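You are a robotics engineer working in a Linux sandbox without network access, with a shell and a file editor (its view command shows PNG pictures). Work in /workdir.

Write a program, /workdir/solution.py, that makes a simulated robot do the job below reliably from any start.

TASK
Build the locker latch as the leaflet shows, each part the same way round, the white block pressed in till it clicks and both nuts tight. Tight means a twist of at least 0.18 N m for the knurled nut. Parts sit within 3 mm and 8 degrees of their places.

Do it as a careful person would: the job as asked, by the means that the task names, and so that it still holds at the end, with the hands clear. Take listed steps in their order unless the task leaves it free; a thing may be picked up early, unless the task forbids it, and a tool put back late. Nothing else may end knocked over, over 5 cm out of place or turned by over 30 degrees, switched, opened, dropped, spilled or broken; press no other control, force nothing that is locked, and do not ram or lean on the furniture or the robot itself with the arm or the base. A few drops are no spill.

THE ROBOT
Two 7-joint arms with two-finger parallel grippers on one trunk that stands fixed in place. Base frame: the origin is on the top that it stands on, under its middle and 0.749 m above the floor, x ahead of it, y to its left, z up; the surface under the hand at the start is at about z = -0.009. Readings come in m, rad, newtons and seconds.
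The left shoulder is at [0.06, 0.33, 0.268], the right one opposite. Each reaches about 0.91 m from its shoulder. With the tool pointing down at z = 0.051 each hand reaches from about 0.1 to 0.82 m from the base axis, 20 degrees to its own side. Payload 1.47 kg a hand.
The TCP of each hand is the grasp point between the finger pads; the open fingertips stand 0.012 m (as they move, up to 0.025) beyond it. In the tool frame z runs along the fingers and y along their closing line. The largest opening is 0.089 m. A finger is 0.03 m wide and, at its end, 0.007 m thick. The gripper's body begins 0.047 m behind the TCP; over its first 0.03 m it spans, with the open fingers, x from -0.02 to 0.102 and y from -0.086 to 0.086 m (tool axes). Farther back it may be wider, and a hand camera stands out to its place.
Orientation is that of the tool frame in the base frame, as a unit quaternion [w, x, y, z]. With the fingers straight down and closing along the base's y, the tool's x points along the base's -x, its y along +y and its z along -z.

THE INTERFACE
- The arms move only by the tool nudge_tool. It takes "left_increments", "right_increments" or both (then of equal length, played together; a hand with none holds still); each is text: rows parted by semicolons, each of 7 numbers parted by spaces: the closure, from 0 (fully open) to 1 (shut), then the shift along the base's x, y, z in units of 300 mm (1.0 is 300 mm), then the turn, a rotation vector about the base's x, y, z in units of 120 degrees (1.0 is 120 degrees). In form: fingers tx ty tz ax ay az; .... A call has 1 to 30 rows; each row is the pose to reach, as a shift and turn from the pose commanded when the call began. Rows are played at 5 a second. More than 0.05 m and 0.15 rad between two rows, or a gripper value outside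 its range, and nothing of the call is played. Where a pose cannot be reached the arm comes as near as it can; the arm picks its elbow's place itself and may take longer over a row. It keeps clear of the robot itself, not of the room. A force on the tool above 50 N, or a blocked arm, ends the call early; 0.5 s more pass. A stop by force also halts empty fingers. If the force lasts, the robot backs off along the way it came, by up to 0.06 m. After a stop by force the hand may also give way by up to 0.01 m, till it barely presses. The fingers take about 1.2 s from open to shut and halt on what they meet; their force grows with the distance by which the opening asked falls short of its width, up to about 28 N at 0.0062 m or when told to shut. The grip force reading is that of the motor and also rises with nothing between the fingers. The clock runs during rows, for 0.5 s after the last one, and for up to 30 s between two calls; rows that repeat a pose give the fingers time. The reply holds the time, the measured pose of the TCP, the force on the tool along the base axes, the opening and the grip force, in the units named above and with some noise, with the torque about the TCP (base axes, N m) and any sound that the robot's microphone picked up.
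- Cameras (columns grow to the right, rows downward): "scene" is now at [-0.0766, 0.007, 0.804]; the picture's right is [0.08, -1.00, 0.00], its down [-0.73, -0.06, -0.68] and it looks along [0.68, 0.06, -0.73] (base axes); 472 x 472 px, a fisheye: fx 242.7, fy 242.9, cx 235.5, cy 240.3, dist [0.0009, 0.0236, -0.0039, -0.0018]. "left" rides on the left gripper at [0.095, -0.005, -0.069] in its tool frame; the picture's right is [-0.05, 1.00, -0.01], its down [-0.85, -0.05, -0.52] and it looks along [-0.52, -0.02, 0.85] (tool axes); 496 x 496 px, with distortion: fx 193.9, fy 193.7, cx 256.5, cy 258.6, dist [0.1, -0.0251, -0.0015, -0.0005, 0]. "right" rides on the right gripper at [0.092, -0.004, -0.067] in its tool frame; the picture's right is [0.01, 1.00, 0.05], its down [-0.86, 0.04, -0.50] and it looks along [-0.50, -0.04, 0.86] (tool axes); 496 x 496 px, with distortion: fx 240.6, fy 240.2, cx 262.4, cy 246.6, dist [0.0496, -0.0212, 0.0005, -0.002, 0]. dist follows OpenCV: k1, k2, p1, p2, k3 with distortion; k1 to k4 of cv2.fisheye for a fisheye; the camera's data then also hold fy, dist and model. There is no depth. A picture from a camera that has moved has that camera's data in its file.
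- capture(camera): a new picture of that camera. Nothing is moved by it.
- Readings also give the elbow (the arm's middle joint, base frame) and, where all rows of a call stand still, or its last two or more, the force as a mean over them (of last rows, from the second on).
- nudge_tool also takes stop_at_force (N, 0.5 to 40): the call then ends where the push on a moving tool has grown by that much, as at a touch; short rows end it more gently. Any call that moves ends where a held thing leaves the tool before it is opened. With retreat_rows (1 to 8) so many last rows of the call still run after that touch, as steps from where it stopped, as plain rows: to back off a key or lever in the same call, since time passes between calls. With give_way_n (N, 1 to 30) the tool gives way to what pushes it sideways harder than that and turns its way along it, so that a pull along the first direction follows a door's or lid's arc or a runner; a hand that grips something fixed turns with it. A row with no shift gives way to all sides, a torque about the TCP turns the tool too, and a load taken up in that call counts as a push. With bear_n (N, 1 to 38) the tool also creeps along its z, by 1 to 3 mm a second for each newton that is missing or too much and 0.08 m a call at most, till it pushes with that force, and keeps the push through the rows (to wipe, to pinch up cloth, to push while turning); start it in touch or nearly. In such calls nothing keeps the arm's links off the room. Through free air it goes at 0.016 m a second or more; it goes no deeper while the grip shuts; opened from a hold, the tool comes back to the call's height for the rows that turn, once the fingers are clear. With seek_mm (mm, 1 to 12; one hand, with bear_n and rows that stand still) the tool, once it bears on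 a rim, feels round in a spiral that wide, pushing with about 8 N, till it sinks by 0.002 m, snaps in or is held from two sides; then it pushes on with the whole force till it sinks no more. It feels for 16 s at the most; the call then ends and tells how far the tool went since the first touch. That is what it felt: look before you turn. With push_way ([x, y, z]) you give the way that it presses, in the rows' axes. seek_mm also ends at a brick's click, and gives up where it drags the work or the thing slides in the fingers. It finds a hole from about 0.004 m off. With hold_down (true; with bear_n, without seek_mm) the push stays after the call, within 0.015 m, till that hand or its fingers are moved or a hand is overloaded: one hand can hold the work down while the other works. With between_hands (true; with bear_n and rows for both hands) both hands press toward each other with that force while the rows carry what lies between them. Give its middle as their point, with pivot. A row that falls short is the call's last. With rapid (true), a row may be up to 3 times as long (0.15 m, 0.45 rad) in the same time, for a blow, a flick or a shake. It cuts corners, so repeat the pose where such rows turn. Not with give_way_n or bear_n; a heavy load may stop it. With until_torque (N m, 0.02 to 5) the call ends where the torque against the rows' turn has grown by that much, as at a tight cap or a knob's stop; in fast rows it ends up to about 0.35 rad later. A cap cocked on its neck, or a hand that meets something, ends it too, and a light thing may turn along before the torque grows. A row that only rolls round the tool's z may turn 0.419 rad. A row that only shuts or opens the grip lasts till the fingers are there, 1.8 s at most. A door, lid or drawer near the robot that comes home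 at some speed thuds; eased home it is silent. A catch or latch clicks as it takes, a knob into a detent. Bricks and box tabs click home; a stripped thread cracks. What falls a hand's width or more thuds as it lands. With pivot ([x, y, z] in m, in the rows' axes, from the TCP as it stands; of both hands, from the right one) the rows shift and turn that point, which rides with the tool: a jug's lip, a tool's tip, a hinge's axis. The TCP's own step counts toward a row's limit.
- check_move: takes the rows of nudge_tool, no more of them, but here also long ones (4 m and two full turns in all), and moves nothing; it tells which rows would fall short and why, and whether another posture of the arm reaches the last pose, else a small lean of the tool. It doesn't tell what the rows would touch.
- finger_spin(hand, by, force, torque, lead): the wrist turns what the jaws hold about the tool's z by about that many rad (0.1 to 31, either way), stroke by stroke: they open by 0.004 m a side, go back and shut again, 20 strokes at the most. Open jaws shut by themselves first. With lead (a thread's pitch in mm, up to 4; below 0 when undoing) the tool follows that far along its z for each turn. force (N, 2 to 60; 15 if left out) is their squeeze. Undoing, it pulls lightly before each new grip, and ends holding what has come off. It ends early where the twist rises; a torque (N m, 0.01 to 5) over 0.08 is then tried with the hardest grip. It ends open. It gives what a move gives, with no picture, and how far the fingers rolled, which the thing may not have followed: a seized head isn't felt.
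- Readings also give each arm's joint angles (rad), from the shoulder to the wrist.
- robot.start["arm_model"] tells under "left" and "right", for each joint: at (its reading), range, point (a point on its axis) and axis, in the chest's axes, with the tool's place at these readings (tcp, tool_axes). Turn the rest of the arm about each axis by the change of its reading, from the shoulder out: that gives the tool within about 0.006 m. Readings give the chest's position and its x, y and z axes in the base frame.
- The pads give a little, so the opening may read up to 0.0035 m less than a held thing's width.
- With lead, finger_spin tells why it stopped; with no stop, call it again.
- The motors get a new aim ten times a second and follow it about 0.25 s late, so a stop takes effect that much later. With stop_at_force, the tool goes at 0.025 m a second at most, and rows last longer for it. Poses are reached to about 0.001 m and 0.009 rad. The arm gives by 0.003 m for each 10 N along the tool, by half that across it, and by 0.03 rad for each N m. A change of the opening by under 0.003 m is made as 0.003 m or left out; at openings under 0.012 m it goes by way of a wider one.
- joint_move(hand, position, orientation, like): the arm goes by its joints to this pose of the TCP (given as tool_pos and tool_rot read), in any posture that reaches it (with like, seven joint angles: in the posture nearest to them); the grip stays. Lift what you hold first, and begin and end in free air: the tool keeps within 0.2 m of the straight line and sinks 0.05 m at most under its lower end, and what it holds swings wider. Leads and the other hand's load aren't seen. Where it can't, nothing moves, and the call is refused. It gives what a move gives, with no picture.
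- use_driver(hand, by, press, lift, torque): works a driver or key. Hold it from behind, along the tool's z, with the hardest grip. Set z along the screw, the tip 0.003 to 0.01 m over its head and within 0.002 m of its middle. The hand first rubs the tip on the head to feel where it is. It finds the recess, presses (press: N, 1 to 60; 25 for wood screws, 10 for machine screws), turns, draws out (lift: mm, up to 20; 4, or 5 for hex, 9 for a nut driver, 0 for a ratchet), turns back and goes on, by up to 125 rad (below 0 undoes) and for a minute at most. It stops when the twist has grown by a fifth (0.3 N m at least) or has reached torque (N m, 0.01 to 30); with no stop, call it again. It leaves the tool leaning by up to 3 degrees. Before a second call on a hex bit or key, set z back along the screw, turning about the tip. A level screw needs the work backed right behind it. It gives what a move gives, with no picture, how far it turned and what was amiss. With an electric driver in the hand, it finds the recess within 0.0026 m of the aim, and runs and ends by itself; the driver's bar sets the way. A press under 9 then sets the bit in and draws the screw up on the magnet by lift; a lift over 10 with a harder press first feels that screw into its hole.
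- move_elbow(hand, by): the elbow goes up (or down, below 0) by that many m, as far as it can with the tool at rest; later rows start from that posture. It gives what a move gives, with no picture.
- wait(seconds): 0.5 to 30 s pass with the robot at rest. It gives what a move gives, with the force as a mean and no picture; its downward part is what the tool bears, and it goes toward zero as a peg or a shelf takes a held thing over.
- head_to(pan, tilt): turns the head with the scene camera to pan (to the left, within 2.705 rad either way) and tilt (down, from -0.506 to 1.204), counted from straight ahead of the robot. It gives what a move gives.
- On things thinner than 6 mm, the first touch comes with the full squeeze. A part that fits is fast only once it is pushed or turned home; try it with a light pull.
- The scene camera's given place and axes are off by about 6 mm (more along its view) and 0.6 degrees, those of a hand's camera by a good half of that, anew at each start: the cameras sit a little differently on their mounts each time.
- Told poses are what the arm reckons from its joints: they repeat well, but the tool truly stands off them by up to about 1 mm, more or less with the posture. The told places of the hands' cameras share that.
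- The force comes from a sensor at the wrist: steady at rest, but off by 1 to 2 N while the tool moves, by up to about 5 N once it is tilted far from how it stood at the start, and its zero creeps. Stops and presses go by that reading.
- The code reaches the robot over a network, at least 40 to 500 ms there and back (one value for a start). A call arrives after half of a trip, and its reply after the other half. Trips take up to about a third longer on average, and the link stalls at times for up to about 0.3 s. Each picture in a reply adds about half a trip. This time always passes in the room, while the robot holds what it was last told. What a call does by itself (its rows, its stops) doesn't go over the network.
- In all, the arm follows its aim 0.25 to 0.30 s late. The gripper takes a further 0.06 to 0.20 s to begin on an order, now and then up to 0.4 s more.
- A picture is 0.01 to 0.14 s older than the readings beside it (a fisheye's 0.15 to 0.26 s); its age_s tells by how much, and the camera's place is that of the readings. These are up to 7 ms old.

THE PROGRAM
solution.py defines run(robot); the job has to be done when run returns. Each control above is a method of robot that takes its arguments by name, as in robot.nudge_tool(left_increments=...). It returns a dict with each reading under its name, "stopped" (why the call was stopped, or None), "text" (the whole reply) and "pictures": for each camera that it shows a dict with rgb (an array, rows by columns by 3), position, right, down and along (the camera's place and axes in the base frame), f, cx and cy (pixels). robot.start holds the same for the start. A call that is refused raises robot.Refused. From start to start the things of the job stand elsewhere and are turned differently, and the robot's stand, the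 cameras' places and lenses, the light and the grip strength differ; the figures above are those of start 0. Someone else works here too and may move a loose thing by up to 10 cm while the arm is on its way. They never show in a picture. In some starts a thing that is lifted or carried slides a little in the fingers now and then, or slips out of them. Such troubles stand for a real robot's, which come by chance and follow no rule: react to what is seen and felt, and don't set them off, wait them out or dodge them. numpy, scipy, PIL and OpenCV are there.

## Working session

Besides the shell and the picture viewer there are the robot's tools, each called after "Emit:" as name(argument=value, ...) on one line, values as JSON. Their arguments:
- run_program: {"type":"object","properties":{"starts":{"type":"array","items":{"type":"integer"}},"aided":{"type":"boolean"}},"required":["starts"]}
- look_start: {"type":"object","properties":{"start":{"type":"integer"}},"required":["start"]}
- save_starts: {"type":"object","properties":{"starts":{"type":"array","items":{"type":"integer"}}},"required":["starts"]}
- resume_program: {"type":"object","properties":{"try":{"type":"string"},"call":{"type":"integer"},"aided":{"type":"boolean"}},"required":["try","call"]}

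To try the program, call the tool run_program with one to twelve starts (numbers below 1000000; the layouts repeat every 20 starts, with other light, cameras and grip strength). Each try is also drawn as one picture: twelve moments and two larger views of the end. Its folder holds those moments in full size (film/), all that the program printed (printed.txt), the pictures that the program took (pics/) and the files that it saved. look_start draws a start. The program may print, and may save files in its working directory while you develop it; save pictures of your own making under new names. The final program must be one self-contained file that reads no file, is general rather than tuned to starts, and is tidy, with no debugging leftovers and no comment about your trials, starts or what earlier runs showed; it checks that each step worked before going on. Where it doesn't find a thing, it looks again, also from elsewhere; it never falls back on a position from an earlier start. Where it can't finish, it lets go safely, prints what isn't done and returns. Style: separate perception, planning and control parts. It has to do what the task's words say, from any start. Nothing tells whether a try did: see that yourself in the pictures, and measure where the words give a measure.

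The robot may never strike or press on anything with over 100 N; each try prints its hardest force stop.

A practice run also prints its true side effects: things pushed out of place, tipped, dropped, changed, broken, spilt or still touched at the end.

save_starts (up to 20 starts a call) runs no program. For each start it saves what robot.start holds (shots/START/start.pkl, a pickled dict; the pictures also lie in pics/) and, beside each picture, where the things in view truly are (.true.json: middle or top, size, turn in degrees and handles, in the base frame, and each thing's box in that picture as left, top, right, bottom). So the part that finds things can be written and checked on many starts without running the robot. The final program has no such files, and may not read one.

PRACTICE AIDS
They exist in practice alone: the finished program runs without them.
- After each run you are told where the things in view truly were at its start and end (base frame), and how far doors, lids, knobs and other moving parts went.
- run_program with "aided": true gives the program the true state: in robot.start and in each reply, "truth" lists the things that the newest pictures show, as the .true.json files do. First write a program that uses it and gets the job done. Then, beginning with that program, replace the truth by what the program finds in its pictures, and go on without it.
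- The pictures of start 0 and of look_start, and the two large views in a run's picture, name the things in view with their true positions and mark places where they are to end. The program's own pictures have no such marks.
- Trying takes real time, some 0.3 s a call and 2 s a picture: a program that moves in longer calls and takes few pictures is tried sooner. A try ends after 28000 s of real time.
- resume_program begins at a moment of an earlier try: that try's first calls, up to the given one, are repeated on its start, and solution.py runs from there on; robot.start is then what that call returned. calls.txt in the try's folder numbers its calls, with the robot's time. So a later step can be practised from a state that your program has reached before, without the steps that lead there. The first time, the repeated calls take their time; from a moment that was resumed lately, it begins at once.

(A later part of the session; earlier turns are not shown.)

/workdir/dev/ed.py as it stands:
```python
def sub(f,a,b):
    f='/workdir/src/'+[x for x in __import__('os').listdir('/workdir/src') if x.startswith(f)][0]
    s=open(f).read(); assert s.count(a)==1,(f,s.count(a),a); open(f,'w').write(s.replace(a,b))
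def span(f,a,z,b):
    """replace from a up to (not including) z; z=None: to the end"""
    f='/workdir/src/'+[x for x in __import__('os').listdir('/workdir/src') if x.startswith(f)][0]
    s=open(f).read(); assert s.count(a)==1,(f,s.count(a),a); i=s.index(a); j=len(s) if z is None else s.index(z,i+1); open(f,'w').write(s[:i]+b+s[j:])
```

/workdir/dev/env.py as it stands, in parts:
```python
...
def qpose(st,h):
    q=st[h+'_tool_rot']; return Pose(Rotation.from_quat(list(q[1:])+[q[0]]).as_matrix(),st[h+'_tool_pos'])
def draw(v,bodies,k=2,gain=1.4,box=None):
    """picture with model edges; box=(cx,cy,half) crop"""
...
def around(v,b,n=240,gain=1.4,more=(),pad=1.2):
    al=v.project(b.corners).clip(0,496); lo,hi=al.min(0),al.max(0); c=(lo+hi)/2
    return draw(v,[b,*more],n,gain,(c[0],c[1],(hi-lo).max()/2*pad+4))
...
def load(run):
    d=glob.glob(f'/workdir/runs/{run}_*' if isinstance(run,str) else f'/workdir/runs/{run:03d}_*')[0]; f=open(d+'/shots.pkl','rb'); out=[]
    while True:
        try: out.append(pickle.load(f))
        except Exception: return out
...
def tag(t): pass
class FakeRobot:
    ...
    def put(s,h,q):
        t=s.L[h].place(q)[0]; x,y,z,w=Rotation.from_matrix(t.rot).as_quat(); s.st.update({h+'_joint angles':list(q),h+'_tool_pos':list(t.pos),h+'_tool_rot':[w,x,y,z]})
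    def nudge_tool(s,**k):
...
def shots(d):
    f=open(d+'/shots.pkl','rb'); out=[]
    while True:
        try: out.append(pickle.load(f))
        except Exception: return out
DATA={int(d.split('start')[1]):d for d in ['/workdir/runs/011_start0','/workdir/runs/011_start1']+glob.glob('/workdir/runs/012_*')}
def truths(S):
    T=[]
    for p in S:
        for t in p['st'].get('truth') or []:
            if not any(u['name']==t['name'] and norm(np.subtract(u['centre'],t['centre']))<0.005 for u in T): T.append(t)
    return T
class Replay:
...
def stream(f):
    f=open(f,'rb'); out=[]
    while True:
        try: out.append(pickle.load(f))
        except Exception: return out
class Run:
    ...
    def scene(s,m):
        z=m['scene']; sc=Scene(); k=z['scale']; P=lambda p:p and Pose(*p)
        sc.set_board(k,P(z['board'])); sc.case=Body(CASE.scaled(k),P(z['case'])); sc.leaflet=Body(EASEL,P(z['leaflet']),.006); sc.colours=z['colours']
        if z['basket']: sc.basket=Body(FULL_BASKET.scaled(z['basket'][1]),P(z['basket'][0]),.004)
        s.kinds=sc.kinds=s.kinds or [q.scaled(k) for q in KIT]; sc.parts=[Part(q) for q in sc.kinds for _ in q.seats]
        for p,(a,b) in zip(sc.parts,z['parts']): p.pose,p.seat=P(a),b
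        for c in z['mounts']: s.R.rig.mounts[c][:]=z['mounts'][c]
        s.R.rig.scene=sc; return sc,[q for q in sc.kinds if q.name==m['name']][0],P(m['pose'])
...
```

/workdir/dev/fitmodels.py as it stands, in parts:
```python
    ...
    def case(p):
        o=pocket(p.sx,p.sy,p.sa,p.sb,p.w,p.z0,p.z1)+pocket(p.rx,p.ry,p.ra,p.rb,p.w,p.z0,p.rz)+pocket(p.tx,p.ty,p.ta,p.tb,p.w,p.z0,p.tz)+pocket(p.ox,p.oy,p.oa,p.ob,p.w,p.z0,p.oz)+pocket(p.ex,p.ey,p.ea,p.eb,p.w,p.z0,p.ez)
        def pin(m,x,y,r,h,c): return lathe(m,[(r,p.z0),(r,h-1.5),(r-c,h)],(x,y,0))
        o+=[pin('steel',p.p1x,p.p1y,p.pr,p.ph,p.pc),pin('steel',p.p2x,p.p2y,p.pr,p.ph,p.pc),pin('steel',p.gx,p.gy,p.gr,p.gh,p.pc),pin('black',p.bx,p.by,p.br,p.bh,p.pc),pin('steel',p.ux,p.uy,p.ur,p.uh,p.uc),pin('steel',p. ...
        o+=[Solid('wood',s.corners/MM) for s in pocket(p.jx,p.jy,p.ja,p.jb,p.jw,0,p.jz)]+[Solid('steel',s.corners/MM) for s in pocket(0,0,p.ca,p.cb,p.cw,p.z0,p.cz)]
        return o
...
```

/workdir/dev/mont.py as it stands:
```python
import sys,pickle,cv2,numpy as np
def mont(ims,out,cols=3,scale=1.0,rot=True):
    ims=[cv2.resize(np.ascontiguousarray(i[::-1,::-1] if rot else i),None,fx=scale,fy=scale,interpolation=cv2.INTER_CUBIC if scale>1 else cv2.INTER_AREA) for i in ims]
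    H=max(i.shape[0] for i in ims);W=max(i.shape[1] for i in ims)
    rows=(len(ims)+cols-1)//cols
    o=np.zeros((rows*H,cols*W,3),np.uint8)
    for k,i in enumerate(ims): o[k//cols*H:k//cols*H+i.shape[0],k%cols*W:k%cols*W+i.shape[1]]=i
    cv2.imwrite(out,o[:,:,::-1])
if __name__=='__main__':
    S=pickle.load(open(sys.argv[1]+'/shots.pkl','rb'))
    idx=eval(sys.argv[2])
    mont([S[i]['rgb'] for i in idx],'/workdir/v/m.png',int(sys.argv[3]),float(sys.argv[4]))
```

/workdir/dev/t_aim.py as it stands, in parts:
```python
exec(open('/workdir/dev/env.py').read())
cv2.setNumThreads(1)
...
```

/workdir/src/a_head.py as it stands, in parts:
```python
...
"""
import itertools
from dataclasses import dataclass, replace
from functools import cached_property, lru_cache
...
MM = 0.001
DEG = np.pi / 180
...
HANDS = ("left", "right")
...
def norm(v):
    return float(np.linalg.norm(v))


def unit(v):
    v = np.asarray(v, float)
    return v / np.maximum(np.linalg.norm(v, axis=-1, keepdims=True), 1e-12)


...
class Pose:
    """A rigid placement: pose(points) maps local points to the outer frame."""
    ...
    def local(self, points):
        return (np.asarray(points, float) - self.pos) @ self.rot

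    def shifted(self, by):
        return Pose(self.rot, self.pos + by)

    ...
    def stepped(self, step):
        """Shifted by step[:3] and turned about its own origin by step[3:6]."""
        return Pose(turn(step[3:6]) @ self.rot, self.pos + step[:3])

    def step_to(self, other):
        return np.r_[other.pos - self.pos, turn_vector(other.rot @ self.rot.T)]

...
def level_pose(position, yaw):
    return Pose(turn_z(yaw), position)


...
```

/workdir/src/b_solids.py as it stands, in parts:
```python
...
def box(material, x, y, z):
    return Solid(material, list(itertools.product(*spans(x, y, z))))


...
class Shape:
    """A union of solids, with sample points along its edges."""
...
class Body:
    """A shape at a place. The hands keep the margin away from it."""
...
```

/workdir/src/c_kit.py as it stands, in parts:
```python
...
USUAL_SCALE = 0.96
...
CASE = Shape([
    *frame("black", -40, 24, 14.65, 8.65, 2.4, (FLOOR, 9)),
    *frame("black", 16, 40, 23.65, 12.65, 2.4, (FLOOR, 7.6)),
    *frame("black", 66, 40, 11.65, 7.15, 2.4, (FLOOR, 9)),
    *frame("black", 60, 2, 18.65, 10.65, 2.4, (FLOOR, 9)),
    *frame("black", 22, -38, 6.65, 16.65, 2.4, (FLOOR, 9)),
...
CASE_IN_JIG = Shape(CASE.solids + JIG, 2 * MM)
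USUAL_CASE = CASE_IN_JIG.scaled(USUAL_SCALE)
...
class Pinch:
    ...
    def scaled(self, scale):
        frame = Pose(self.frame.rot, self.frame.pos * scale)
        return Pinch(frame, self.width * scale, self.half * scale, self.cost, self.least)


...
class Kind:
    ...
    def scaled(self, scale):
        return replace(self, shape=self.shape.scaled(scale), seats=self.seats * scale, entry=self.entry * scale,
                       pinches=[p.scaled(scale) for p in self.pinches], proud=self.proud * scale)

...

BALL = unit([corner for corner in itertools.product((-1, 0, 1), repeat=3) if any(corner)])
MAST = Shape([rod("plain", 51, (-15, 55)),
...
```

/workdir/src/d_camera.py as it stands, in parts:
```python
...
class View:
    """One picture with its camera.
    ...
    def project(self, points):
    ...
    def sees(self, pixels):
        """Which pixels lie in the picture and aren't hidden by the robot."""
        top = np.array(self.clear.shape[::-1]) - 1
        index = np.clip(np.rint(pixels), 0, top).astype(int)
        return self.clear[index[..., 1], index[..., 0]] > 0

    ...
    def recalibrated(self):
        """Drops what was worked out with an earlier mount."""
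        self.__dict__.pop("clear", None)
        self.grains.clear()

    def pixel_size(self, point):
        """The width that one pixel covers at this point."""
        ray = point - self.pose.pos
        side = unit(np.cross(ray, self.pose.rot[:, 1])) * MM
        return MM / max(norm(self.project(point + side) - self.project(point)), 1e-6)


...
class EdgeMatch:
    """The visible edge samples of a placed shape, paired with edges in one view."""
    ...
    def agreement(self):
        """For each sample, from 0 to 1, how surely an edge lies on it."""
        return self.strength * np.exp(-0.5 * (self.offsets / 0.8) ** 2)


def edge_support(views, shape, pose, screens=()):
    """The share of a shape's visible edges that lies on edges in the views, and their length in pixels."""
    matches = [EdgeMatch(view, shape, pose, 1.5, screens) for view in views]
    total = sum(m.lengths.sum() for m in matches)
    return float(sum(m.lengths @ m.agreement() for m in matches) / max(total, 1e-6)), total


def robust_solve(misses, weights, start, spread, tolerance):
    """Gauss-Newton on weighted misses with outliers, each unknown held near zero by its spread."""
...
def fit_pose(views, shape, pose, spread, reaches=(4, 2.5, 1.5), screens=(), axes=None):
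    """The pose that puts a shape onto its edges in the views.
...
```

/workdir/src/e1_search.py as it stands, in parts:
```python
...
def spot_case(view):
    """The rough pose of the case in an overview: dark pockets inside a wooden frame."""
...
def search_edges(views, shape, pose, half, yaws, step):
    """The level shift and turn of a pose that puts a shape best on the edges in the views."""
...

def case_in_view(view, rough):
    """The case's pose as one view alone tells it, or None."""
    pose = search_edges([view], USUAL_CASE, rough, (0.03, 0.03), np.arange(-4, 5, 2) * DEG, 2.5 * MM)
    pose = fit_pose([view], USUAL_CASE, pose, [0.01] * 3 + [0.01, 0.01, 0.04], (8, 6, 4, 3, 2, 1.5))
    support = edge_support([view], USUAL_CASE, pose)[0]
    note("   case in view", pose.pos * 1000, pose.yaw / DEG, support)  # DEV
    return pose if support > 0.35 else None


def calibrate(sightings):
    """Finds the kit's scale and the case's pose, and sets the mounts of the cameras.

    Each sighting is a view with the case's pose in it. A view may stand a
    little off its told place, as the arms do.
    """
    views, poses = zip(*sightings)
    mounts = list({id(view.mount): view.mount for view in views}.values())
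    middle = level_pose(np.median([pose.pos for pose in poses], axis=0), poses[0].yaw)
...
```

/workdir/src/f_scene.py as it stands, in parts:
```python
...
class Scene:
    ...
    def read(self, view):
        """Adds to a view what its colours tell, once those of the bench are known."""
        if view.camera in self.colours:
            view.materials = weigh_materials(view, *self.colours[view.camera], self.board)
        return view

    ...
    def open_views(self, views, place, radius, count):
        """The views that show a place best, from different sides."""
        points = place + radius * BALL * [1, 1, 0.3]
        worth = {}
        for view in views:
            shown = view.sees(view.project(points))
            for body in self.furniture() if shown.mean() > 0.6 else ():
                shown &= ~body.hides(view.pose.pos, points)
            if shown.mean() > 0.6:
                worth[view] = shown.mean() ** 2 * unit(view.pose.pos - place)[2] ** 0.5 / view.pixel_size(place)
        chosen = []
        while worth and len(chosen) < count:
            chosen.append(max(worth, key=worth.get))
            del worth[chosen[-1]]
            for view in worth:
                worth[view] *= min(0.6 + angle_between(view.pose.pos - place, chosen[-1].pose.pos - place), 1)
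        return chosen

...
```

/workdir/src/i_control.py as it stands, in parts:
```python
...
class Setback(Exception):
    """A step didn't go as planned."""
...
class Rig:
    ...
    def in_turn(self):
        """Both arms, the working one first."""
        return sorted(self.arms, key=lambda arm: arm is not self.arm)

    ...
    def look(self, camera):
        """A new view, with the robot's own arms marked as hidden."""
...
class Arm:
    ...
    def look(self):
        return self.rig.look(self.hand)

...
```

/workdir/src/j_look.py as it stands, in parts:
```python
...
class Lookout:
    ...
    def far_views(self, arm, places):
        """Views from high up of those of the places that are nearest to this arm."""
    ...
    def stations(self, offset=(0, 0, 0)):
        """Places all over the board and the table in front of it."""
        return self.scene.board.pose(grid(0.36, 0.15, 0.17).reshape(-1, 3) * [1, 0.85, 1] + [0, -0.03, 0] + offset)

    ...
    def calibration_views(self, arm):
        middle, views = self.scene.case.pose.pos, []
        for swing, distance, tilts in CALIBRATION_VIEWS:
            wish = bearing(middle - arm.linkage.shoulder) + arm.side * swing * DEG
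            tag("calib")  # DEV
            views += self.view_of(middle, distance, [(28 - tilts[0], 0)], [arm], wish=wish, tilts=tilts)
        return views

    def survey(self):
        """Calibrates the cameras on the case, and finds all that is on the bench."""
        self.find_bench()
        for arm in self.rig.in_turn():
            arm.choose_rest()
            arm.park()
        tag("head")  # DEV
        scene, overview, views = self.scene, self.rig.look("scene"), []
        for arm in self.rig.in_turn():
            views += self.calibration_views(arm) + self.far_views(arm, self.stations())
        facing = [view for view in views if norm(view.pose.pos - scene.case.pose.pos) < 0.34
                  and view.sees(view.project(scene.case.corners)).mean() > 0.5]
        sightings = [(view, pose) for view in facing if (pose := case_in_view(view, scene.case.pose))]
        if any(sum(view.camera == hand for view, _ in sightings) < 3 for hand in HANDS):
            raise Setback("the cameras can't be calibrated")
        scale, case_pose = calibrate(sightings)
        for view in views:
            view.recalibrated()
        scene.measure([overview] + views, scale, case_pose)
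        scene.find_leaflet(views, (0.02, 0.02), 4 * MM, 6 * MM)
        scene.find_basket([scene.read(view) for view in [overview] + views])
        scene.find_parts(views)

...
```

View /workdir/v/a.png

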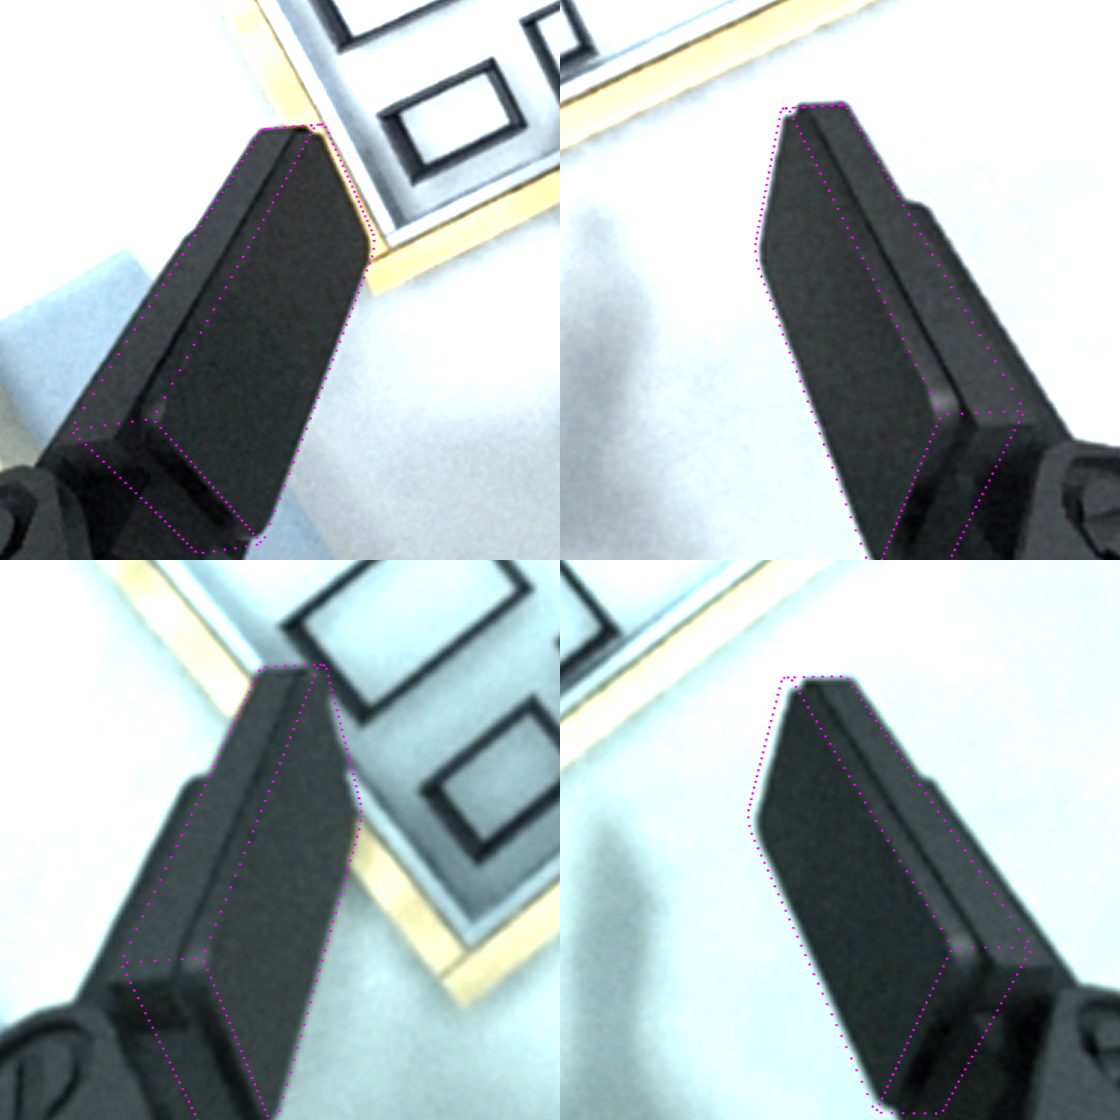

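```bash
cd /workdir && cat > dev/fitfing.py <<'E'
exec(open('/workdir/dev/env.py').read())
import copy
from scipy.optimize import least_squares
cv2.setNumThreads(1)
CAL=pickle.load(open('/workdir/dev/cal.pkl','rb')); items=[]
src=[(DATA[n],CAL[n][3]) for n in sorted(DATA)]+[(d,stream(d+'/marks.pkl')[0]['scene']['mounts']) for d in sorted(glob.glob('/workdir/runs/020_*'))]
for d,M in src:
    f=open(d+'/shots.pkl','rb'); S=[]
    for i in range(34):
        try: S.append(pickle.load(f))
        except EOFError: break
    for h in HANDS:
        P=[p for p in S if p['cam']==h and p['tag'] in('calib','survey')]
        rgb=np.quantile([p['rgb'] for p in P],0.75,axis=0); 
        v=View(h,dict(P[0],rgb=np.maximum(rgb,0.4*np.median(rgb))),M[h].copy(),[]); items.append((d[-11:]+h[0],v,qpose(P[0]['st'],h),np.mean([p['st'][h+'_opening'] for p in P])))
pickle.dump([(a,dict(rgb=v.rgb,f=v.focal[0],fy=v.focal[1],cx=v.centre[0],cy=v.centre[1],dist=v.dist,position=v.told.pos,right=v.told.rot[:,0],down=v.told.rot[:,1],along=v.told.rot[:,2]),v.mount,(t.rot,t.pos),o) for a,v,t,o in items],open('/tmp/fing.pkl','wb'))
E
python3 dev/fitfing.py; cat > /tmp/b.py <<'E'
exec(open('/workdir/dev/env.py').read())
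I=[(a,View('x',p,m,[]),Pose(*t),o) for a,p,m,t,o in pickle.load(open('/tmp/fing.pkl','rb'))]
def model(p):
    h0,h1,h2,xf,xn,tp,tb=p
    return Shape([b for s in (1,-1) for b in (box("plain",(xf,xn-1.5),(s*h0,s*(h0+2.2)),(-24,tp)),box("plain",(-10,xn),(s*(h0+2),s*h1),(-10,tb)),box("plain",(-10,xn),(s*(h0+2),s*h2),(-24,-4)))],MM)
p=np.array([44.8,51.3,53,-14.5,15,11.5,11.5]); T=[t for _,_,t,_ in I]
for it in range(4):
    sh=model(p); T=[fit_pose([v],sh,t if it==0 else T[i],[2*MM]*3+[0]*3,(5,3,2) if it==0 else (2,),axes=t.rot) for i,(_,v,t,_) in enumerate(I)]
    for k in range(7):
        c=[]; ds=np.array([-.6,-.3,0,.3,.6])/(1+it*.5)
        for d in ds:
            q=p.copy(); q[k]+=d; s2=model(q); c.append(sum((lambda m:m.lengths@m.agreement())(EdgeMatch(v,s2,T[i],2)) for i,(_,v,_,_) in enumerate(I)))
        a=np.polyfit(ds,c,2); p[k]+=np.clip(-a[1]/2/a[0],ds[0],ds[-1]) if a[0]<0 else ds[np.argmax(c)]
    D=np.array([t.local(T[i].pos) for i,(_,_,t,_) in enumerate(I)])*1000; print(p,D.mean(0),D.std(0))
print([(I[i][0],D[i].round(1).tolist()) for i in np.argsort(-np.abs(D).max(1))[:8]], np.ptp([o for *_,o in I]), D[::2].mean(0), D[1::2].mean(0))
ims=[]
for i in (0,7,20,42):
    _,v,t,_=I[i]; Q=t([0,.048*(-1)**i,-0.003]); ims.append(draw(v,[Body(model(p),T[i])],330,1.3,(*v.project(Q[None])[0],.03/v.pixel_size(Q))))
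mont(ims,'/workdir/v/a.png',4,1,False); print(np.round([edge_support([v],model(p),T[i])[0] for i,(_,v,_,_) in enumerate(I)],2))
E
python3 /tmp/b.py
```

```text
[ 44.47  51.9   53.11 -14.68  15.    10.9   11.39] [ 0.18  0.03 -0.44] [0.68 0.34 0.74]
[ 44.42  52.01  53.19 -14.66  14.95  10.94  10.99] [ 0.17  0.08 -0.42] [0.43 0.35 0.73]
[ 44.39  52.04  53.26 -14.63  14.91  10.95  11.04] [ 0.21  0.08 -0.5 ] [0.39 0.36 0.74]
[ 44.37  52.07  53.31 -14.6   14.88  10.97  11.1 ] [ 0.22  0.08 -0.55] [0.38 0.36 0.74]
[('/020_start8l', [1.6, -1.1, -3.9]), ('/020_start8r', [0.9, 0.3, -2.1]), ('012_start17l', [-0.0, 0.7, -1.7]), ('/012_start3r', [0.4, -0.3, -1.3]), ('/011_start1r', [0.7, -0.0, -1.3]), ('012_start18l', [0.2, -0.1, -1.1]), ('012_start17r', [0.6, 0.0, -1.1]), ('/012_start3l', [-0.1, -0.2, -1.0])] 0.00010000000000000286 [ 0.17  0.22 -0.52] [ 0.26 -0.07 -0.57]
[0.39 0.4  0.39 0.4  0.36 0.4  0.39 0.37 0.38 0.33 0.38 0.33 0.37 0.4  0.34 0.42 0.36 0.34 0.37 0.4  0.41 0.37 0.37 0.4  0.38 0.39 0.39 0.4  0.39 0.4  0.38 0.37 0.37 0.4  0.39 0.37 0.37
 0.33 0.38 0.32 0.42 0.42 0.39 0.4 ]
```

View /workdir/v/a.png

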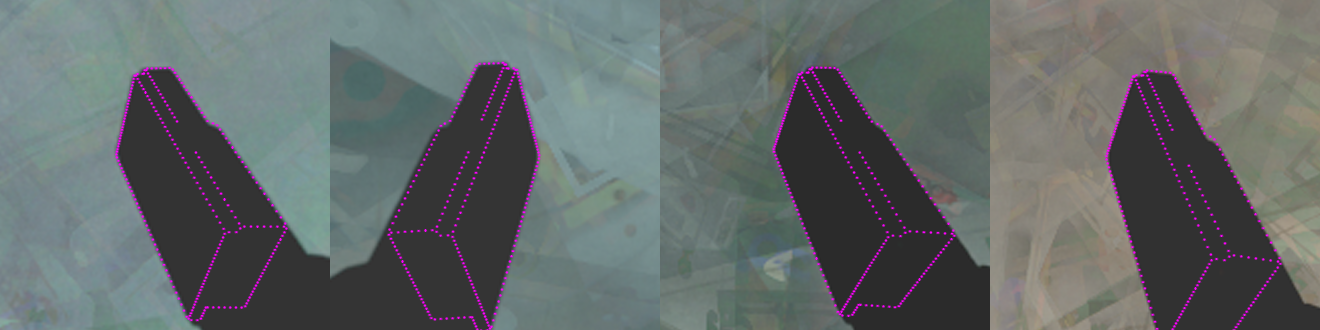

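```bash
cd /workdir && cat > /tmp/e.py <<'E'
exec(open('/workdir/dev/ed.py').read())
sub('a_','import itertools\n','import copy\nimport itertools\n')
sub('c_','''BALL = unit(''','''OPEN_FINGERS = Shape([box("black", x, np.multiply(y, side), z) for side in (1, -1) for x, y, z in (
    ((-14.45, 13.5), (44.35, 46.6), (-24, 10.55)), ((-10, 15), (46.4, 52.05), (-10, 10.7)),
    ((-10, 15), (46.4, 53.3), (-24, -4.4)))], MM)
BALL = unit(''')
sub('d_','''    def pixel_size(self, point):''','''    def blended(self, others):
        """A view in which only the dark fingers stand out, as they are in the same place in all the others."""
        view, rgb = copy.copy(self), np.quantile([other.rgb for other in others], 0.75, axis=0)
        view.rgb, view.robot_hulls, view.grains = np.float32(np.maximum(rgb, 0.4 * np.median(rgb))), [], {}
        view.recalibrated()
        return view

    def pixel_size(self, point):''')
span('e1_','def calibrate(sightings):',None,'''def calibrate(sightings, hand_views):
    """Finds the kit's scale and the case's pose, and sets the mounts of the cameras.

    Each sighting is a view with the case's pose in it; it may stand a little off
    its told place, as the arms do. Each hand view comes with the tool's pose.
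    """
    views, poses = zip(*sightings)
    mounts, first = [view.mount for view, _ in hand_views], 7 + 6 * len(hand_views)
    fingers = [(EdgeMatch(view, OPEN_FINGERS, fingers_in_view(view, tool), 2), tool) for view, tool in hand_views]
    middle = level_pose(np.median([pose.pos for pose in poses], axis=0), poses[0].yaw)
    spread = np.r_[0.05, [0.02] * 3, 0, 0, 0.05, ([0.005] * 3 + [0.008] * 3) * len(mounts),
                   ([0.12 * MM] * 3 + [SWAY] * 3) * len(views)]

    def apply(unknowns):
        for mount, values in zip(mounts, unknowns[7:first].reshape(-1, 6)):
            mount[:] = values
        return [middle.stepped(unknowns[1:7] + off) for off in unknowns[first:].reshape(-1, 6)]

    def misses(unknowns):
        scale = (USUAL_SCALE + unknowns[0]) / size
        return np.concatenate([match.misses(pose, scale) for match, pose in zip(matches, apply(unknowns))]
                              + [match.misses(tool) for match, tool in fingers])

    unknowns, shape, size = np.zeros(len(spread)), USUAL_CASE, USUAL_SCALE
    for tolerances in ((30, 5, 1.5), (1.2,), (0.9,)):
        matches = [EdgeMatch(view, shape, pose, 2) for view, pose in zip(views, poses)]
        weights = np.concatenate([match.weights for match in matches] + [2 * match.weights for match, _ in fingers])
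        for tolerance in tolerances:
            unknowns = robust_solve(misses, weights, unknowns, spread, tolerance)
        poses, size = apply(unknowns), USUAL_SCALE + unknowns[0]
        shape = CASE_IN_JIG.scaled(size)
    note("calibrated", size, np.ravel(mounts) * 1000, "jitter", unknowns[first:].reshape(-1, 6).std(0) * 1000)  # DEV
    return size, middle.stepped(unknowns[1:7])
''')
sub('e1_','def calibrate(sightings,','''def fingers_in_view(view, tool):
    """The pose that the open fingers seem to have."""
    pose = search_edges([view], OPEN_FINGERS, tool, (0.015, 0.015), [0], 1.5 * MM)
    return fit_pose([view], OPEN_FINGERS, pose, [0.005] * 3 + [0.01] * 3, (8, 6, 4, 3, 2))


SWAY = 0.0005


def calibrate(sightings,''')
sub('j_','''        scene, overview, views = self.scene, self.rig.look("scene"), []
        for arm in self.rig.in_turn():
            views += self.calibration_views(arm) + self.far_views(arm, self.stations())
''','''        scene, overview, views, hand_views = self.scene, self.rig.look("scene"), [], []
        for arm in self.rig.in_turn():
            own = self.calibration_views(arm) + self.far_views(arm, self.stations())
            tag("hand")  # DEV
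            views += own
            hand_views.append((arm.look().blended(own), arm.tool))
''')
sub('j_','calibrate(sightings)','calibrate(sightings, hand_views)')
sub('d_','[other.rgb for other in others]','[other.rgb for other in (self, *others)]')
E
python3 /tmp/e.py; cat > dev/t_cal.py <<'E'
exec(open('/workdir/dev/env.py').read())
cv2.setNumThreads(1)
log=[]
def note(*a): log.append(a)
for d in sys.argv[1:]:
    f=open(d+'/shots.pkl','rb'); S=[]
    for i in range(60):
        try: S.append(pickle.load(f))
        except EOFError: break
    R=Replay(S); V=[R.view(i) for i in range(min(len(S),34)) if S[i]['tag'] in('head','calib','survey')]; H=[v for v in V if v.cam!='scene']
    rough=spot_case(V[0]); sg=[(v,p) for v in H if norm(v.pose.pos-rough.pos)<0.34 and v.sees(v.project(rough(CASE.corners))).mean()>0.5 for p in [case_in_view(v,rough)] if p]
    hv=[(o[0].blended(o),qpose(S[o[0].i]['st'],h)) for h in HANDS for o in [[v for v in H if v.cam==h]]]; T={t['name']:t for t in truths(S)[::-1]}; C=T['latch case']
    for SWAY in (0,.0005,.002):
        for v,_ in hv: v.mount[:]=0
        k,P=calibrate(sg,hv)
        print(d[-10:],len(sg),SWAY,'scale err %.4f'%(k-T['latch kit board']['size'][0]/.78),(P.pos-[*C['centre'][:2],C['foot_top_z'][0]])*1000,log[-1][-1],np.ravel([t.local(fit_pose([v],OPEN_FINGERS,t,[.002]*3+[0]*3,(3,2)).pos)*1000 for v,t in hv]).round(1),flush=True)
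E
(python3 dev/t_cal.py runs/020_start8 runs/020_start7 runs/012_start17 > /tmp/1.txt & python3 dev/t_cal.py runs/016_start8 runs/020_start0 runs/020_start3 > /tmp/2.txt; wait; cat /tmp/1.txt /tmp/2.txt)
```

```text
020_start8 17 0 scale err 0.0036 [-0.34 -0.01 -0.13] [0.36 0.33 0.22 0.   0.   0.  ] [ 0.6 -0.3 -1.8  0.2  0.  -0.1]
020_start8 17 0.0005 scale err 0.0032 [-0.34  0.01 -0.07] [0.36 0.32 0.22 0.32 0.13 0.24] [ 0.4 -0.1 -1.7  0.2  0.  -0.1]
020_start8 17 0.002 scale err 0.0013 [-0.28  0.16  0.43] [0.29 0.29 0.22 4.03 1.56 2.03] [ 0.2 -0.  -1.9  0.2 -0.  -0.3]
020_start7 16 0 scale err -0.0011 [-0.35 -0.22 -0.27] [0.36 0.19 0.11 0.   0.   0.  ] [ 0.   0.1  0.8  0.  -0.   0.1]
020_start7 16 0.0005 scale err -0.0011 [-0.35 -0.22 -0.27] [0.35 0.18 0.1  0.29 0.15 0.19] [ 0.   0.1  0.8  0.  -0.   0. ]
020_start7 16 0.002 scale err -0.0012 [-0.33 -0.23 -0.24] [0.34 0.17 0.1  1.82 1.39 0.66] [0.  0.1 0.7 0.  0.  0. ]
12_start17 16 0 scale err -0.0031 [-0.44  0.05  0.16] [0.19 0.49 0.12 0.   0.   0.  ] [ 0.   0.2 -0.6 -0.  -0.  -0. ]
12_start17 16 0.0005 scale err -0.0031 [-0.44  0.05  0.16] [0.19 0.49 0.12 0.25 0.1  0.25] [ 0.   0.2 -0.6 -0.  -0.  -0. ]
12_start17 16 0.002 scale err -0.0036 [-0.46  0.06  0.2 ] [0.22 0.47 0.12 1.93 1.14 1.47] [ 0.1  0.2 -0.6 -0.1 -0.   0. ]
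016_start8 17 0 scale err 0.0024 [-0.17  0.19 -0.2 ] [0.21 0.15 0.24 0.   0.   0.  ] [ 0.   0.  -0.7  0.3 -0.   0.2]
016_start8 17 0.0005 scale err 0.0026 [-0.16  0.18 -0.21] [0.21 0.14 0.25 0.21 0.21 0.24] [ 0.   0.  -0.8  0.3 -0.   0.2]
016_start8 17 0.002 scale err 0.0019 [-0.17  0.18  0.08] [0.21 0.23 0.24 2.58 2.48 2.  ] [ 0.1  0.  -2.1  0.3 -0.   0.1]
020_start0 15 0 scale err -0.0020 [ 0.48  0.06 -0.2 ] [0.32 0.3  0.08 0.   0.   0.  ] [ 0.   0.2  0.2  0.1 -0.1  0.1]
020_start0 15 0.0005 scale err -0.0020 [ 0.48  0.06 -0.19] [0.32 0.29 0.08 0.2  0.11 0.29] [ 0.   0.2  0.2  0.1 -0.1  0.1]
020_start0 15 0.002 scale err -0.0024 [ 0.47  0.06 -0.13] [0.31 0.26 0.08 1.36 1.1  1.43] [ 0.1  0.1  0.2  0.1 -0.   0.1]
020_start3 17 0 scale err 0.0010 [-0.08 -0.51 -0.28] [0.14 0.13 0.08 0.   0.   0.  ] [-0.1  0.   0.  -0.  -0.1 -0.3]
020_start3 17 0.0005 scale err 0.0010 [-0.08 -0.51 -0.27] [0.14 0.13 0.08 0.14 0.08 0.14] [-0.1  0.   0.  -0.  -0.1 -0.3]
020_start3 17 0.002 scale err 0.0004 [-0.07 -0.52 -0.21] [0.14 0.12 0.08 1.38 0.84 0.51] [-0.1  0.   0.   0.  -0.  -0.3]
```

```bash
cd /workdir && cat > /tmp/c.py <<'E'
exec(open('/workdir/dev/env.py').read())
cv2.setNumThreads(1)
log=[]
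def note(*a): log.append(a)
d=sys.argv[1]; S=shots(d)[:60]
R=Replay(S); V=[R.view(i) for i in range(34) if S[i]['tag'] in('head','calib','survey')]; H=[v for v in V if v.cam!='scene']
rough=spot_case(V[0]); sg=[(v,p) for v in H if norm(v.pose.pos-rough.pos)<0.34 and v.sees(v.project(rough(CASE.corners))).mean()>0.5 for p in [case_in_view(v,rough)] if p]
hv=[(o[0].blended(o),qpose(S[o[0].i]['st'],h)) for h in HANDS for o in [[v for v in H if v.cam==h]]]
SWAY=.002; k,P=calibrate(sg,hv); sh=CASE_IN_JIG.scaled(k); ims=[]
print([(v.focal,v.centre,v.dist) for v,_ in hv])
for v,p in sg:
    q=fit_pose([v],sh,p,[.005]*3+[.02]*3,(3,2,1.5)); print(v.i,v.cam,v.tag,int(norm(v.pose.pos-P.pos)*1000),(P.step_to(q)*1000).round(1),round(edge_support([v],sh,q)[0],2),np.round(S[v.i]['st'][v.cam+'_joint angles'],1))
    if v.cam=='left': ims.append(around(v,Body(sh,q),330))
mont(ims[:8],'/workdir/v/a.png',4,1,False)
E
python3 /tmp/c.py runs/020_start8
```

```text
[(array([228.6, 228.2]), array([251.7, 256.6]), array([ 0.1 , -0.02, -0.  , -0.  ,  0.  ])), (array([213. , 213.4]), array([250.4, 249.9]), array([ 0.1 , -0.02, -0.  ,  0.  ,  0.  ]))]
2 left calib 183 [ -2.5  -1.7   0.3 -48.   62.1  16. ] 0.38 [ 0.8  0.5  0.2  1.8 -0.   1.  -2.5]
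3 left calib 166 [  1.   -3.8  -0.5  67.1 -56.4  15. ] 0.4 [ 0.7  0.4  0.2  1.9  0.3  0.8 -1.9]
4 left calib 210 [ 0.1 -1.5  1.6 -7.4  3.   2.5] 0.79 [ 1.2  0.6 -0.1  1.4 -0.1  1.3 -0.4]
5 left calib 154 [  0.6   0.1   0.4 -30.3 -12.9  -2.4] 0.65 [ 1.4  0.3 -0.3  2.3 -0.1  0.3  0.6]
6 left calib 185 [ -0.3   2.1  -1.4 -62.    3.   16.8] 0.48 [ 1.6  0.3 -0.4  1.9  0.2  0.9  1.6]
7 left calib 238 [-0.4  1.8  1.9 11.4  0.1  3. ] 0.78 [ 1.6  0.3 -0.6  2.   0.2  0.9  2.3]
8 left survey 333 [ -0.1   0.9   1.6 -29.9  -0.7   1.1] 0.69 [ 1.7 -0.1 -0.6  2.3 -0.2  1.1  2.6]
14 right calib 181 [ 7.   1.  -2.2 38.1 15.8  0.1] 0.45 [ 0.8 -0.1 -0.3  2.5  0.1  0.8 -2.6]
15 right calib 162 [  4.8  -3.9  -5.   24.4 -30.4 -11.1] 0.36 [ 0.7 -0.1 -0.4  2.6  0.3  0.7 -2.1]
16 right calib 220 [ 0.4 -9.7 -1.8 -3.   5.3  1.6] 0.56 [ 0.7  0.   0.1  2.3 -0.1  1.1 -0.3]
17 right calib 155 [-5.6 -4.  -1.5 26.5 13.3  3.2] 0.35 [ 0.6 -0.4  0.2  2.9  0.1  0.7  0.5]
18 right calib 184 [-3.9  1.  -5.9 23.7  9.7 -8.6] 0.45 [-0.  -0.1  1.1  2.6 -0.5  0.9  2.3]
19 right calib 230 [-1.1  7.1 -0.7 -1.5 -1.6 -1.4] 0.56 [ 0.  -0.5  0.6  2.7  0.3  0.9  2.2]
20 right survey 264 [-1.2  6.4 -0.9  5.1 -1.2  0.1] 0.61 [-0.  -0.4  0.8  2.4  0.2  1.1  2.4]
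21 right survey 283 [ -1.3   6.   -0.5 -24.7   2.    3.2] 0.49 [-0.1  0.2  0.8  1.9 -0.3  1.2  2.6]
23 right survey 329 [-0.5  4.   0.4 24.9  4.2 -0.9] 0.71 [-0.2 -0.6  0.5  2.6  0.2  1.1  1.9]
25 right survey 331 [ 6.   3.6 -8.5 17.9 -7.   0.9] 0.61 [ 1.9 -1.2 -0.9  2.7 -0.7  1.6 -1.8]
```

```bash
cd /workdir && sed -i 's/q=fit_pose(\[v\],sh,p,\[.005\]\*3+\[.02\]\*3,(3,2,1.5))/q=fit_pose([v],sh,P,[.005]*3+[.02]*3,(6,4,3,2,1.5))/; s/,np.round(S\[v.i\].*,1))$/)/' /tmp/c.py && echo "print([round(a[-1],2) for a in log if 'case in' in a[0]]); print([(p['call'],t['centre'],t['yaw']) for p in S[:34:4] for t in p['st']['truth'] if t['name']=='latch case'])" >> /tmp/c.py; python3 /tmp/c.py runs/020_start8
```

```text
[(array([228.6, 228.2]), array([251.7, 256.6]), array([ 0.1 , -0.02, -0.  , -0.  ,  0.  ])), (array([213. , 213.4]), array([250.4, 249.9]), array([ 0.1 , -0.02, -0.  ,  0.  ,  0.  ]))]
2 left calib 183 [-0.7  0.2  1.7  3.8 12.2  2.4] 0.81
3 left calib 166 [ 0.  -0.7  2.3 -2.7 13.6  2. ] 0.84
4 left calib 210 [ 0.1 -1.4  1.5 -7.   4.7  2.8] 0.79
5 left calib 154 [ 0.2  0.2  2.1 -7.4 -3.9  2.4] 0.83
6 left calib 185 [ 0.8  0.7  2.3  4.5 -7.4  3.4] 0.85
7 left calib 238 [-0.3  1.   0.8  7.5  4.9  2.6] 0.81
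8 left survey 333 [-0.1  1.5  0.2  7.  -1.1  2.7] 0.78
14 right calib 181 [ 0.5 -0.2 -0.1  2.7  2.8 -0.7] 0.87
15 right calib 162 [ 0.2 -0.1 -0.1  3.3  0.7 -0.9] 0.88
16 right calib 220 [-1.4 -3.  -2.6 -6.5 14.2  1. ] 0.7
17 right calib 155 [ 0.2  0.   0.2 -1.   3.2  0.5] 0.82
18 right calib 184 [ 0.1  0.  -0.   1.3  4.9 -0.7] 0.88
19 right calib 230 [ 0.3  0.2 -0.3  5.   2.  -0.7] 0.85
20 right survey 264 [ 0.2  0.1 -0.8  1.5  2.1 -0.5] 0.86
21 right survey 283 [-0.  -0.3  0.2 -1.7  6.3  0.8] 0.82
23 right survey 329 [ 0.3  0.3 -0.3  8.9  1.7 -0.6] 0.84
25 right survey 331 [ 0.  -0.2 -1.1  6.2 -0.3  0.3] 0.76
[0.51, 0.43, 0.63, 0.49, 0.51, 0.81, 0.77, 0.87, 0.88, 0.7, 0.82, 0.88, 0.85, 0.86, 0.82, 0.68, 0.76]
[(8, [0.326, -0.135, 0.028], -77.0), (23, [0.326, -0.135, 0.028], -77.0), (35, [0.326, -0.135, 0.028], -77.0), (68, [0.326, -0.135, 0.028], -77.0), (80, [0.326, -0.135, 0.028], -77.0), (92, [0.326, -0.135, 0.028], -77.0), (109, [0.326, -0.135, 0.028], -77.0)]
```

View /workdir/v/a.png

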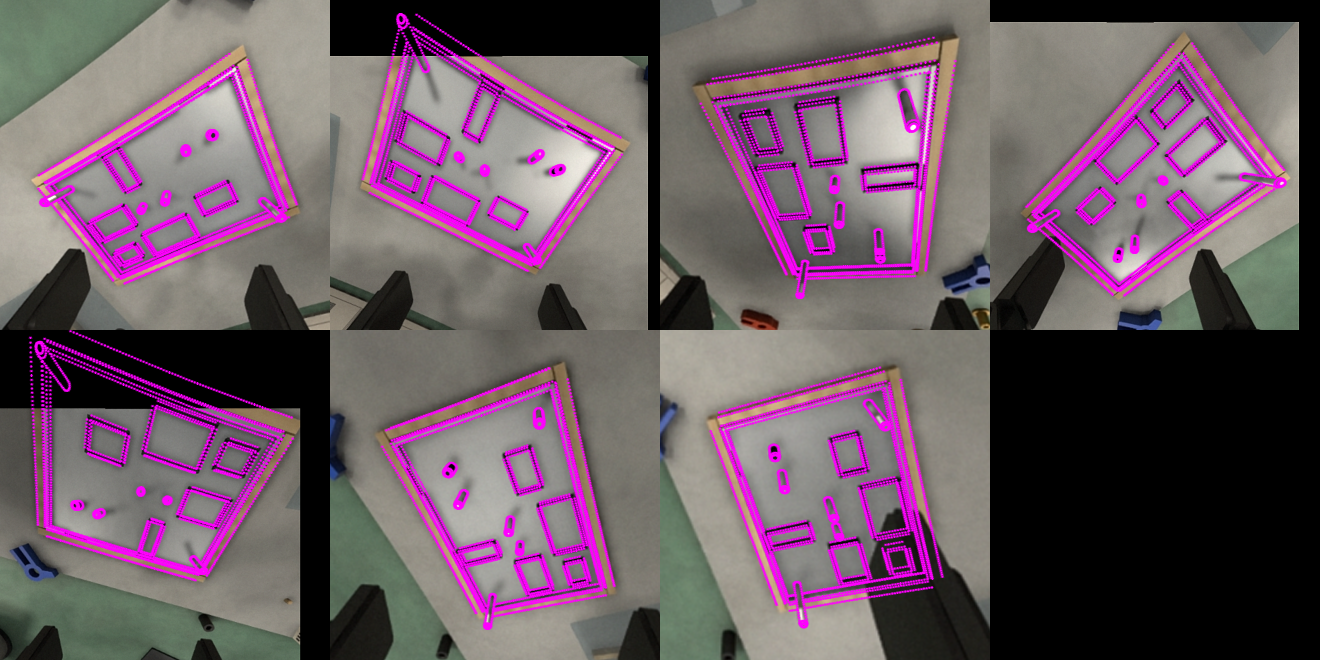

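```bash
cd /workdir && cat > /tmp/e.py <<'E'
exec(open('/workdir/dev/ed.py').read())
span('e1_','def case_in_view(view, rough):',None,'''def case_in_view(view, shape, starts):
    """The case's pose as one view alone tells it, fitted from the best of some starts, and its support."""
    poses = [fit_pose([view], shape, start, [0.01] * 3 + [0.02, 0.02, 0.04], reaches)
             for start in starts for reaches in ((8, 6, 4, 3, 2, 1.5), (3, 2, 1.5))]
    return max(((pose, edge_support([view], shape, pose)[0]) for pose in poses), key=lambda fit: fit[1])


def fingers_in_view(view, tool):
    """The pose that the open fingers seem to have."""
    pose = search_edges([view], OPEN_FINGERS, tool, (0.015, 0.015), [0], 1.5 * MM)
    return fit_pose([view], OPEN_FINGERS, pose, [0.005] * 3 + [0.01] * 3, (8, 6, 4, 3, 2))


def calibrate(views, hand_views, rough):
    """Finds the kit's scale and the case's pose, and sets the mounts of the cameras.

    The views of the case may stand a little off their told places, as the arms do.
    Each hand view comes with the tool's pose. Also gives the views that agree.
    """
    mounts, first = [view.mount for view, _ in hand_views], 7 + 6 * len(hand_views)
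    fingers = [(EdgeMatch(view, OPEN_FINGERS, fingers_in_view(view, tool), 2), tool) for view, tool in hand_views]
    spread = np.r_[0.05, [0.02] * 3, 0, 0, 0.05, ([0.005] * 3 + [0.008] * 3) * len(mounts),
                   ([0.12 * MM] * 3 + [0.0005] * 3) * len(views)]

    def apply(unknowns):
        for mount, values in zip(mounts, unknowns[7:first].reshape(-1, 6)):
            mount[:] = values
        return [rough.stepped(unknowns[1:7] + off) for off in unknowns[first:].reshape(-1, 6)]

    def misses(unknowns):
        scale = (USUAL_SCALE + unknowns[0]) / size
        return np.concatenate([match.misses(pose, scale) for match, pose in zip(matches, apply(unknowns))]
                              + [match.misses(tool) for match, tool in fingers])

    poses = [search_edges([view], USUAL_CASE, rough, (0.03, 0.03), np.arange(-4, 5, 2) * DEG, 2.5 * MM)
             for view in views]
    unknowns, shape, size = np.zeros(len(spread)), USUAL_CASE, USUAL_SCALE
    for depths in ((-7 * MM, 0, 7 * MM), (0,), (0,)):
        fits = [case_in_view(view, shape, [pose.shifted(unit(pose.pos - view.pose.pos) * depth) for depth in depths])
                for view, pose in zip(views, poses)]
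        agree = [support > max(0.35, *(0.85 * fit[1] for fit, other in zip(fits, views) if other.camera == view.camera))
                 for view, (_, support) in zip(views, fits)]
        note("   case in views", np.array([f[1] for f in fits]))  # DEV
        matches = [EdgeMatch(view, shape, pose, 2) for view, (pose, _) in zip(views, fits)]
        weights = np.concatenate([match.weights * good for match, good in zip(matches, agree)]
                                 + [2 * match.weights for match, _ in fingers])
        for tolerance in (30, 5, 1.5, 0.9):
            unknowns = robust_solve(misses, weights, unknowns, spread, tolerance)
        poses, size = apply(unknowns), USUAL_SCALE + unknowns[0]
        shape = CASE_IN_JIG.scaled(size)
    note("calibrated", size, np.ravel(mounts) * 1000, "jitter", unknowns[first:].reshape(-1, 6).std(0) * 1000)  # DEV
    return size, rough.stepped(unknowns[1:7]), list(itertools.compress(views, agree))
''')
span('j_','        sightings = [(view, pose)','        for view in views:\n            view.recalibrated()','''        scale, case_pose, agreeing = calibrate(facing, hand_views, scene.case.pose)
        if any(sum(view.camera == hand for view in agreeing) < 2 for hand in HANDS):
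            raise Setback("the cameras can't be calibrated")
''')
E
python3 /tmp/e.py; cat dev/ed.py; cat > dev/t_cal.py <<'E'
exec(open('/workdir/dev/env.py').read())
cv2.setNumThreads(1)
log=[]
def note(*a): log.append(a)
for d in sys.argv[1:]:
    f=open(d+'/shots.pkl','rb'); S=[]
    for i in range(60):
        try: S.append(pickle.load(f))
        except EOFError: break
    R=Replay(S); V=[R.view(i) for i in range(min(len(S),34)) if S[i]['tag'] in('head','calib','survey')]; H=[v for v in V if v.cam!='scene']
    rough=spot_case(V[0]); F=[v for v in H if norm(v.pose.pos-rough.pos)<0.34 and v.sees(v.project(rough(CASE.corners))).mean()>0.5]
    hv=[(o[0].blended(o),qpose(S[o[0].i]['st'],h)) for h in HANDS for o in [[v for v in H if v.cam==h]]]; T={t['name']:t for t in truths(S)[::-1]}; C=T['latch case']
    t0=time.time(); k,P,A=calibrate(F,hv,rough)
    print(d[-10:],len(F),len(A),'%.2f %.2f'%(log[-4][1].min(),log[-2][1].min()),'scale %.4f'%(k-T['latch kit board']['size'][0]/.78),((P.pos-[*C['centre'][:2],C['foot_top_z'][0]])*1000).round(1),log[-1][-1][:3],np.ravel([t.local(fit_pose([v],OPEN_FINGERS,t,[.002]*3+[0]*3,(3,2)).pos)*1000 for v,t in hv]).round(1),int(time.time()-t0),flush=True)
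E
export OMP_NUM_THREADS=1 OPENBLAS_NUM_THREADS=1; (python3 dev/t_cal.py runs/020_start{8,7,12,13} runs/012_start{17,18,10} > /tmp/1.txt & python3 dev/t_cal.py runs/016_start8 runs/020_start{0,3,4,5} runs/011_start1 runs/012_start11 > /tmp/2.txt; wait; cat /tmp/1.txt /tmp/2.txt)
```

```text
def sub(f,a,b):
    f='/workdir/src/'+[x for x in __import__('os').listdir('/workdir/src') if x.startswith(f)][0]
    s=open(f).read(); assert s.count(a)==1,(f,s.count(a),a); open(f,'w').write(s.replace(a,b))
def span(f,a,z,b):
    """replace from a up to (not including) z; z=None: to the end"""
    f='/workdir/src/'+[x for x in __import__('os').listdir('/workdir/src') if x.startswith(f)][0]
    s=open(f).read(); assert s.count(a)==1,(f,s.count(a),a); i=s.index(a); j=len(s) if z is None else s.index(z,i+1); open(f,'w').write(s[:i]+b+s[j:])
020_start8 17 17 0.76 0.76 scale 0.0005 [-0.2  0.1  0.2] [0.21 0.13 0.14] [ 0.1  0.1 -0.   0.1  0.   0. ] 25
020_start7 16 16 0.81 0.81 scale -0.0011 [-0.4 -0.2 -0.3] [0.36 0.19 0.11] [ 0.   0.1  0.8  0.  -0.   0. ] 23
20_start12 17 17 0.78 0.78 scale -0.0008 [ 0.   0.1 -0.1] [0.21 0.12 0.1 ] [ 0.1 -0.   0.2 -0.1  0.1 -0.1] 24
20_start13 17 16 0.65 0.72 scale -0.0017 [-0.4 -0.3  0. ] [0.23 0.15 0.14] [-0.   0.  -0.2  0.  -0.   0.1] 26
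12_start17 16 15 0.64 0.70 scale -0.0025 [-0.4  0.   0.1] [0.2  0.49 0.14] [-0.1  0.1 -0.6  0.1 -0.  -0. ] 23
12_start18 17 17 0.71 0.71 scale -0.0005 [-0.6  0.7 -0.1] [0.16 0.11 0.12] [ 0.  -0.  -0.1  0.1 -0.   0.1] 25
12_start10 17 16 0.50 0.72 scale -0.0016 [ 0.4 -0.4 -0. ] [0.11 0.11 0.11] [-0.2 -0.  -0.3 -0.  -0.   0.1] 23
016_start8 17 17 0.76 0.77 scale 0.0009 [-0.2  0.2  0. ] [0.22 0.14 0.18] [0.2 0.1 0.1 0.2 0.  0.3] 25
020_start0 15 15 0.76 0.75 scale -0.0021 [ 0.5  0.1 -0.2] [0.33 0.29 0.08] [ 0.   0.2  0.2  0.1 -0.1  0.1] 21
020_start3 17 17 0.60 0.74 scale 0.0010 [-0.1 -0.5 -0.3] [0.14 0.13 0.08] [-0.1  0.   0.  -0.  -0.1 -0.3] 24
020_start4 17 17 0.74 0.74 scale -0.0015 [-0.7 -0.9  0.2] [0.21 0.17 0.14] [-0.3  0.   0.3 -0.1 -0.  -0.2] 25
020_start5 17 15 0.74 0.69 scale -0.0005 [ 0.9 -0.1 -0.1] [0.13 0.19 0.1 ] [ 0.   0.1 -0.  -0.1  0.1  0.2] 25
011_start1 17 17 0.71 0.71 scale -0.0007 [-0.5  0.2 -0.9] [0.34 0.18 0.13] [-0.2  0.2  0.7  0.1 -0.  -0.3] 25
12_start11 17 15 0.72 0.73 scale 0.0006 [-0.2  0.2 -1. ] [0.32 0.16 0.13] [-0.1  0.   0.   0.  -0.  -0. ] 25
```

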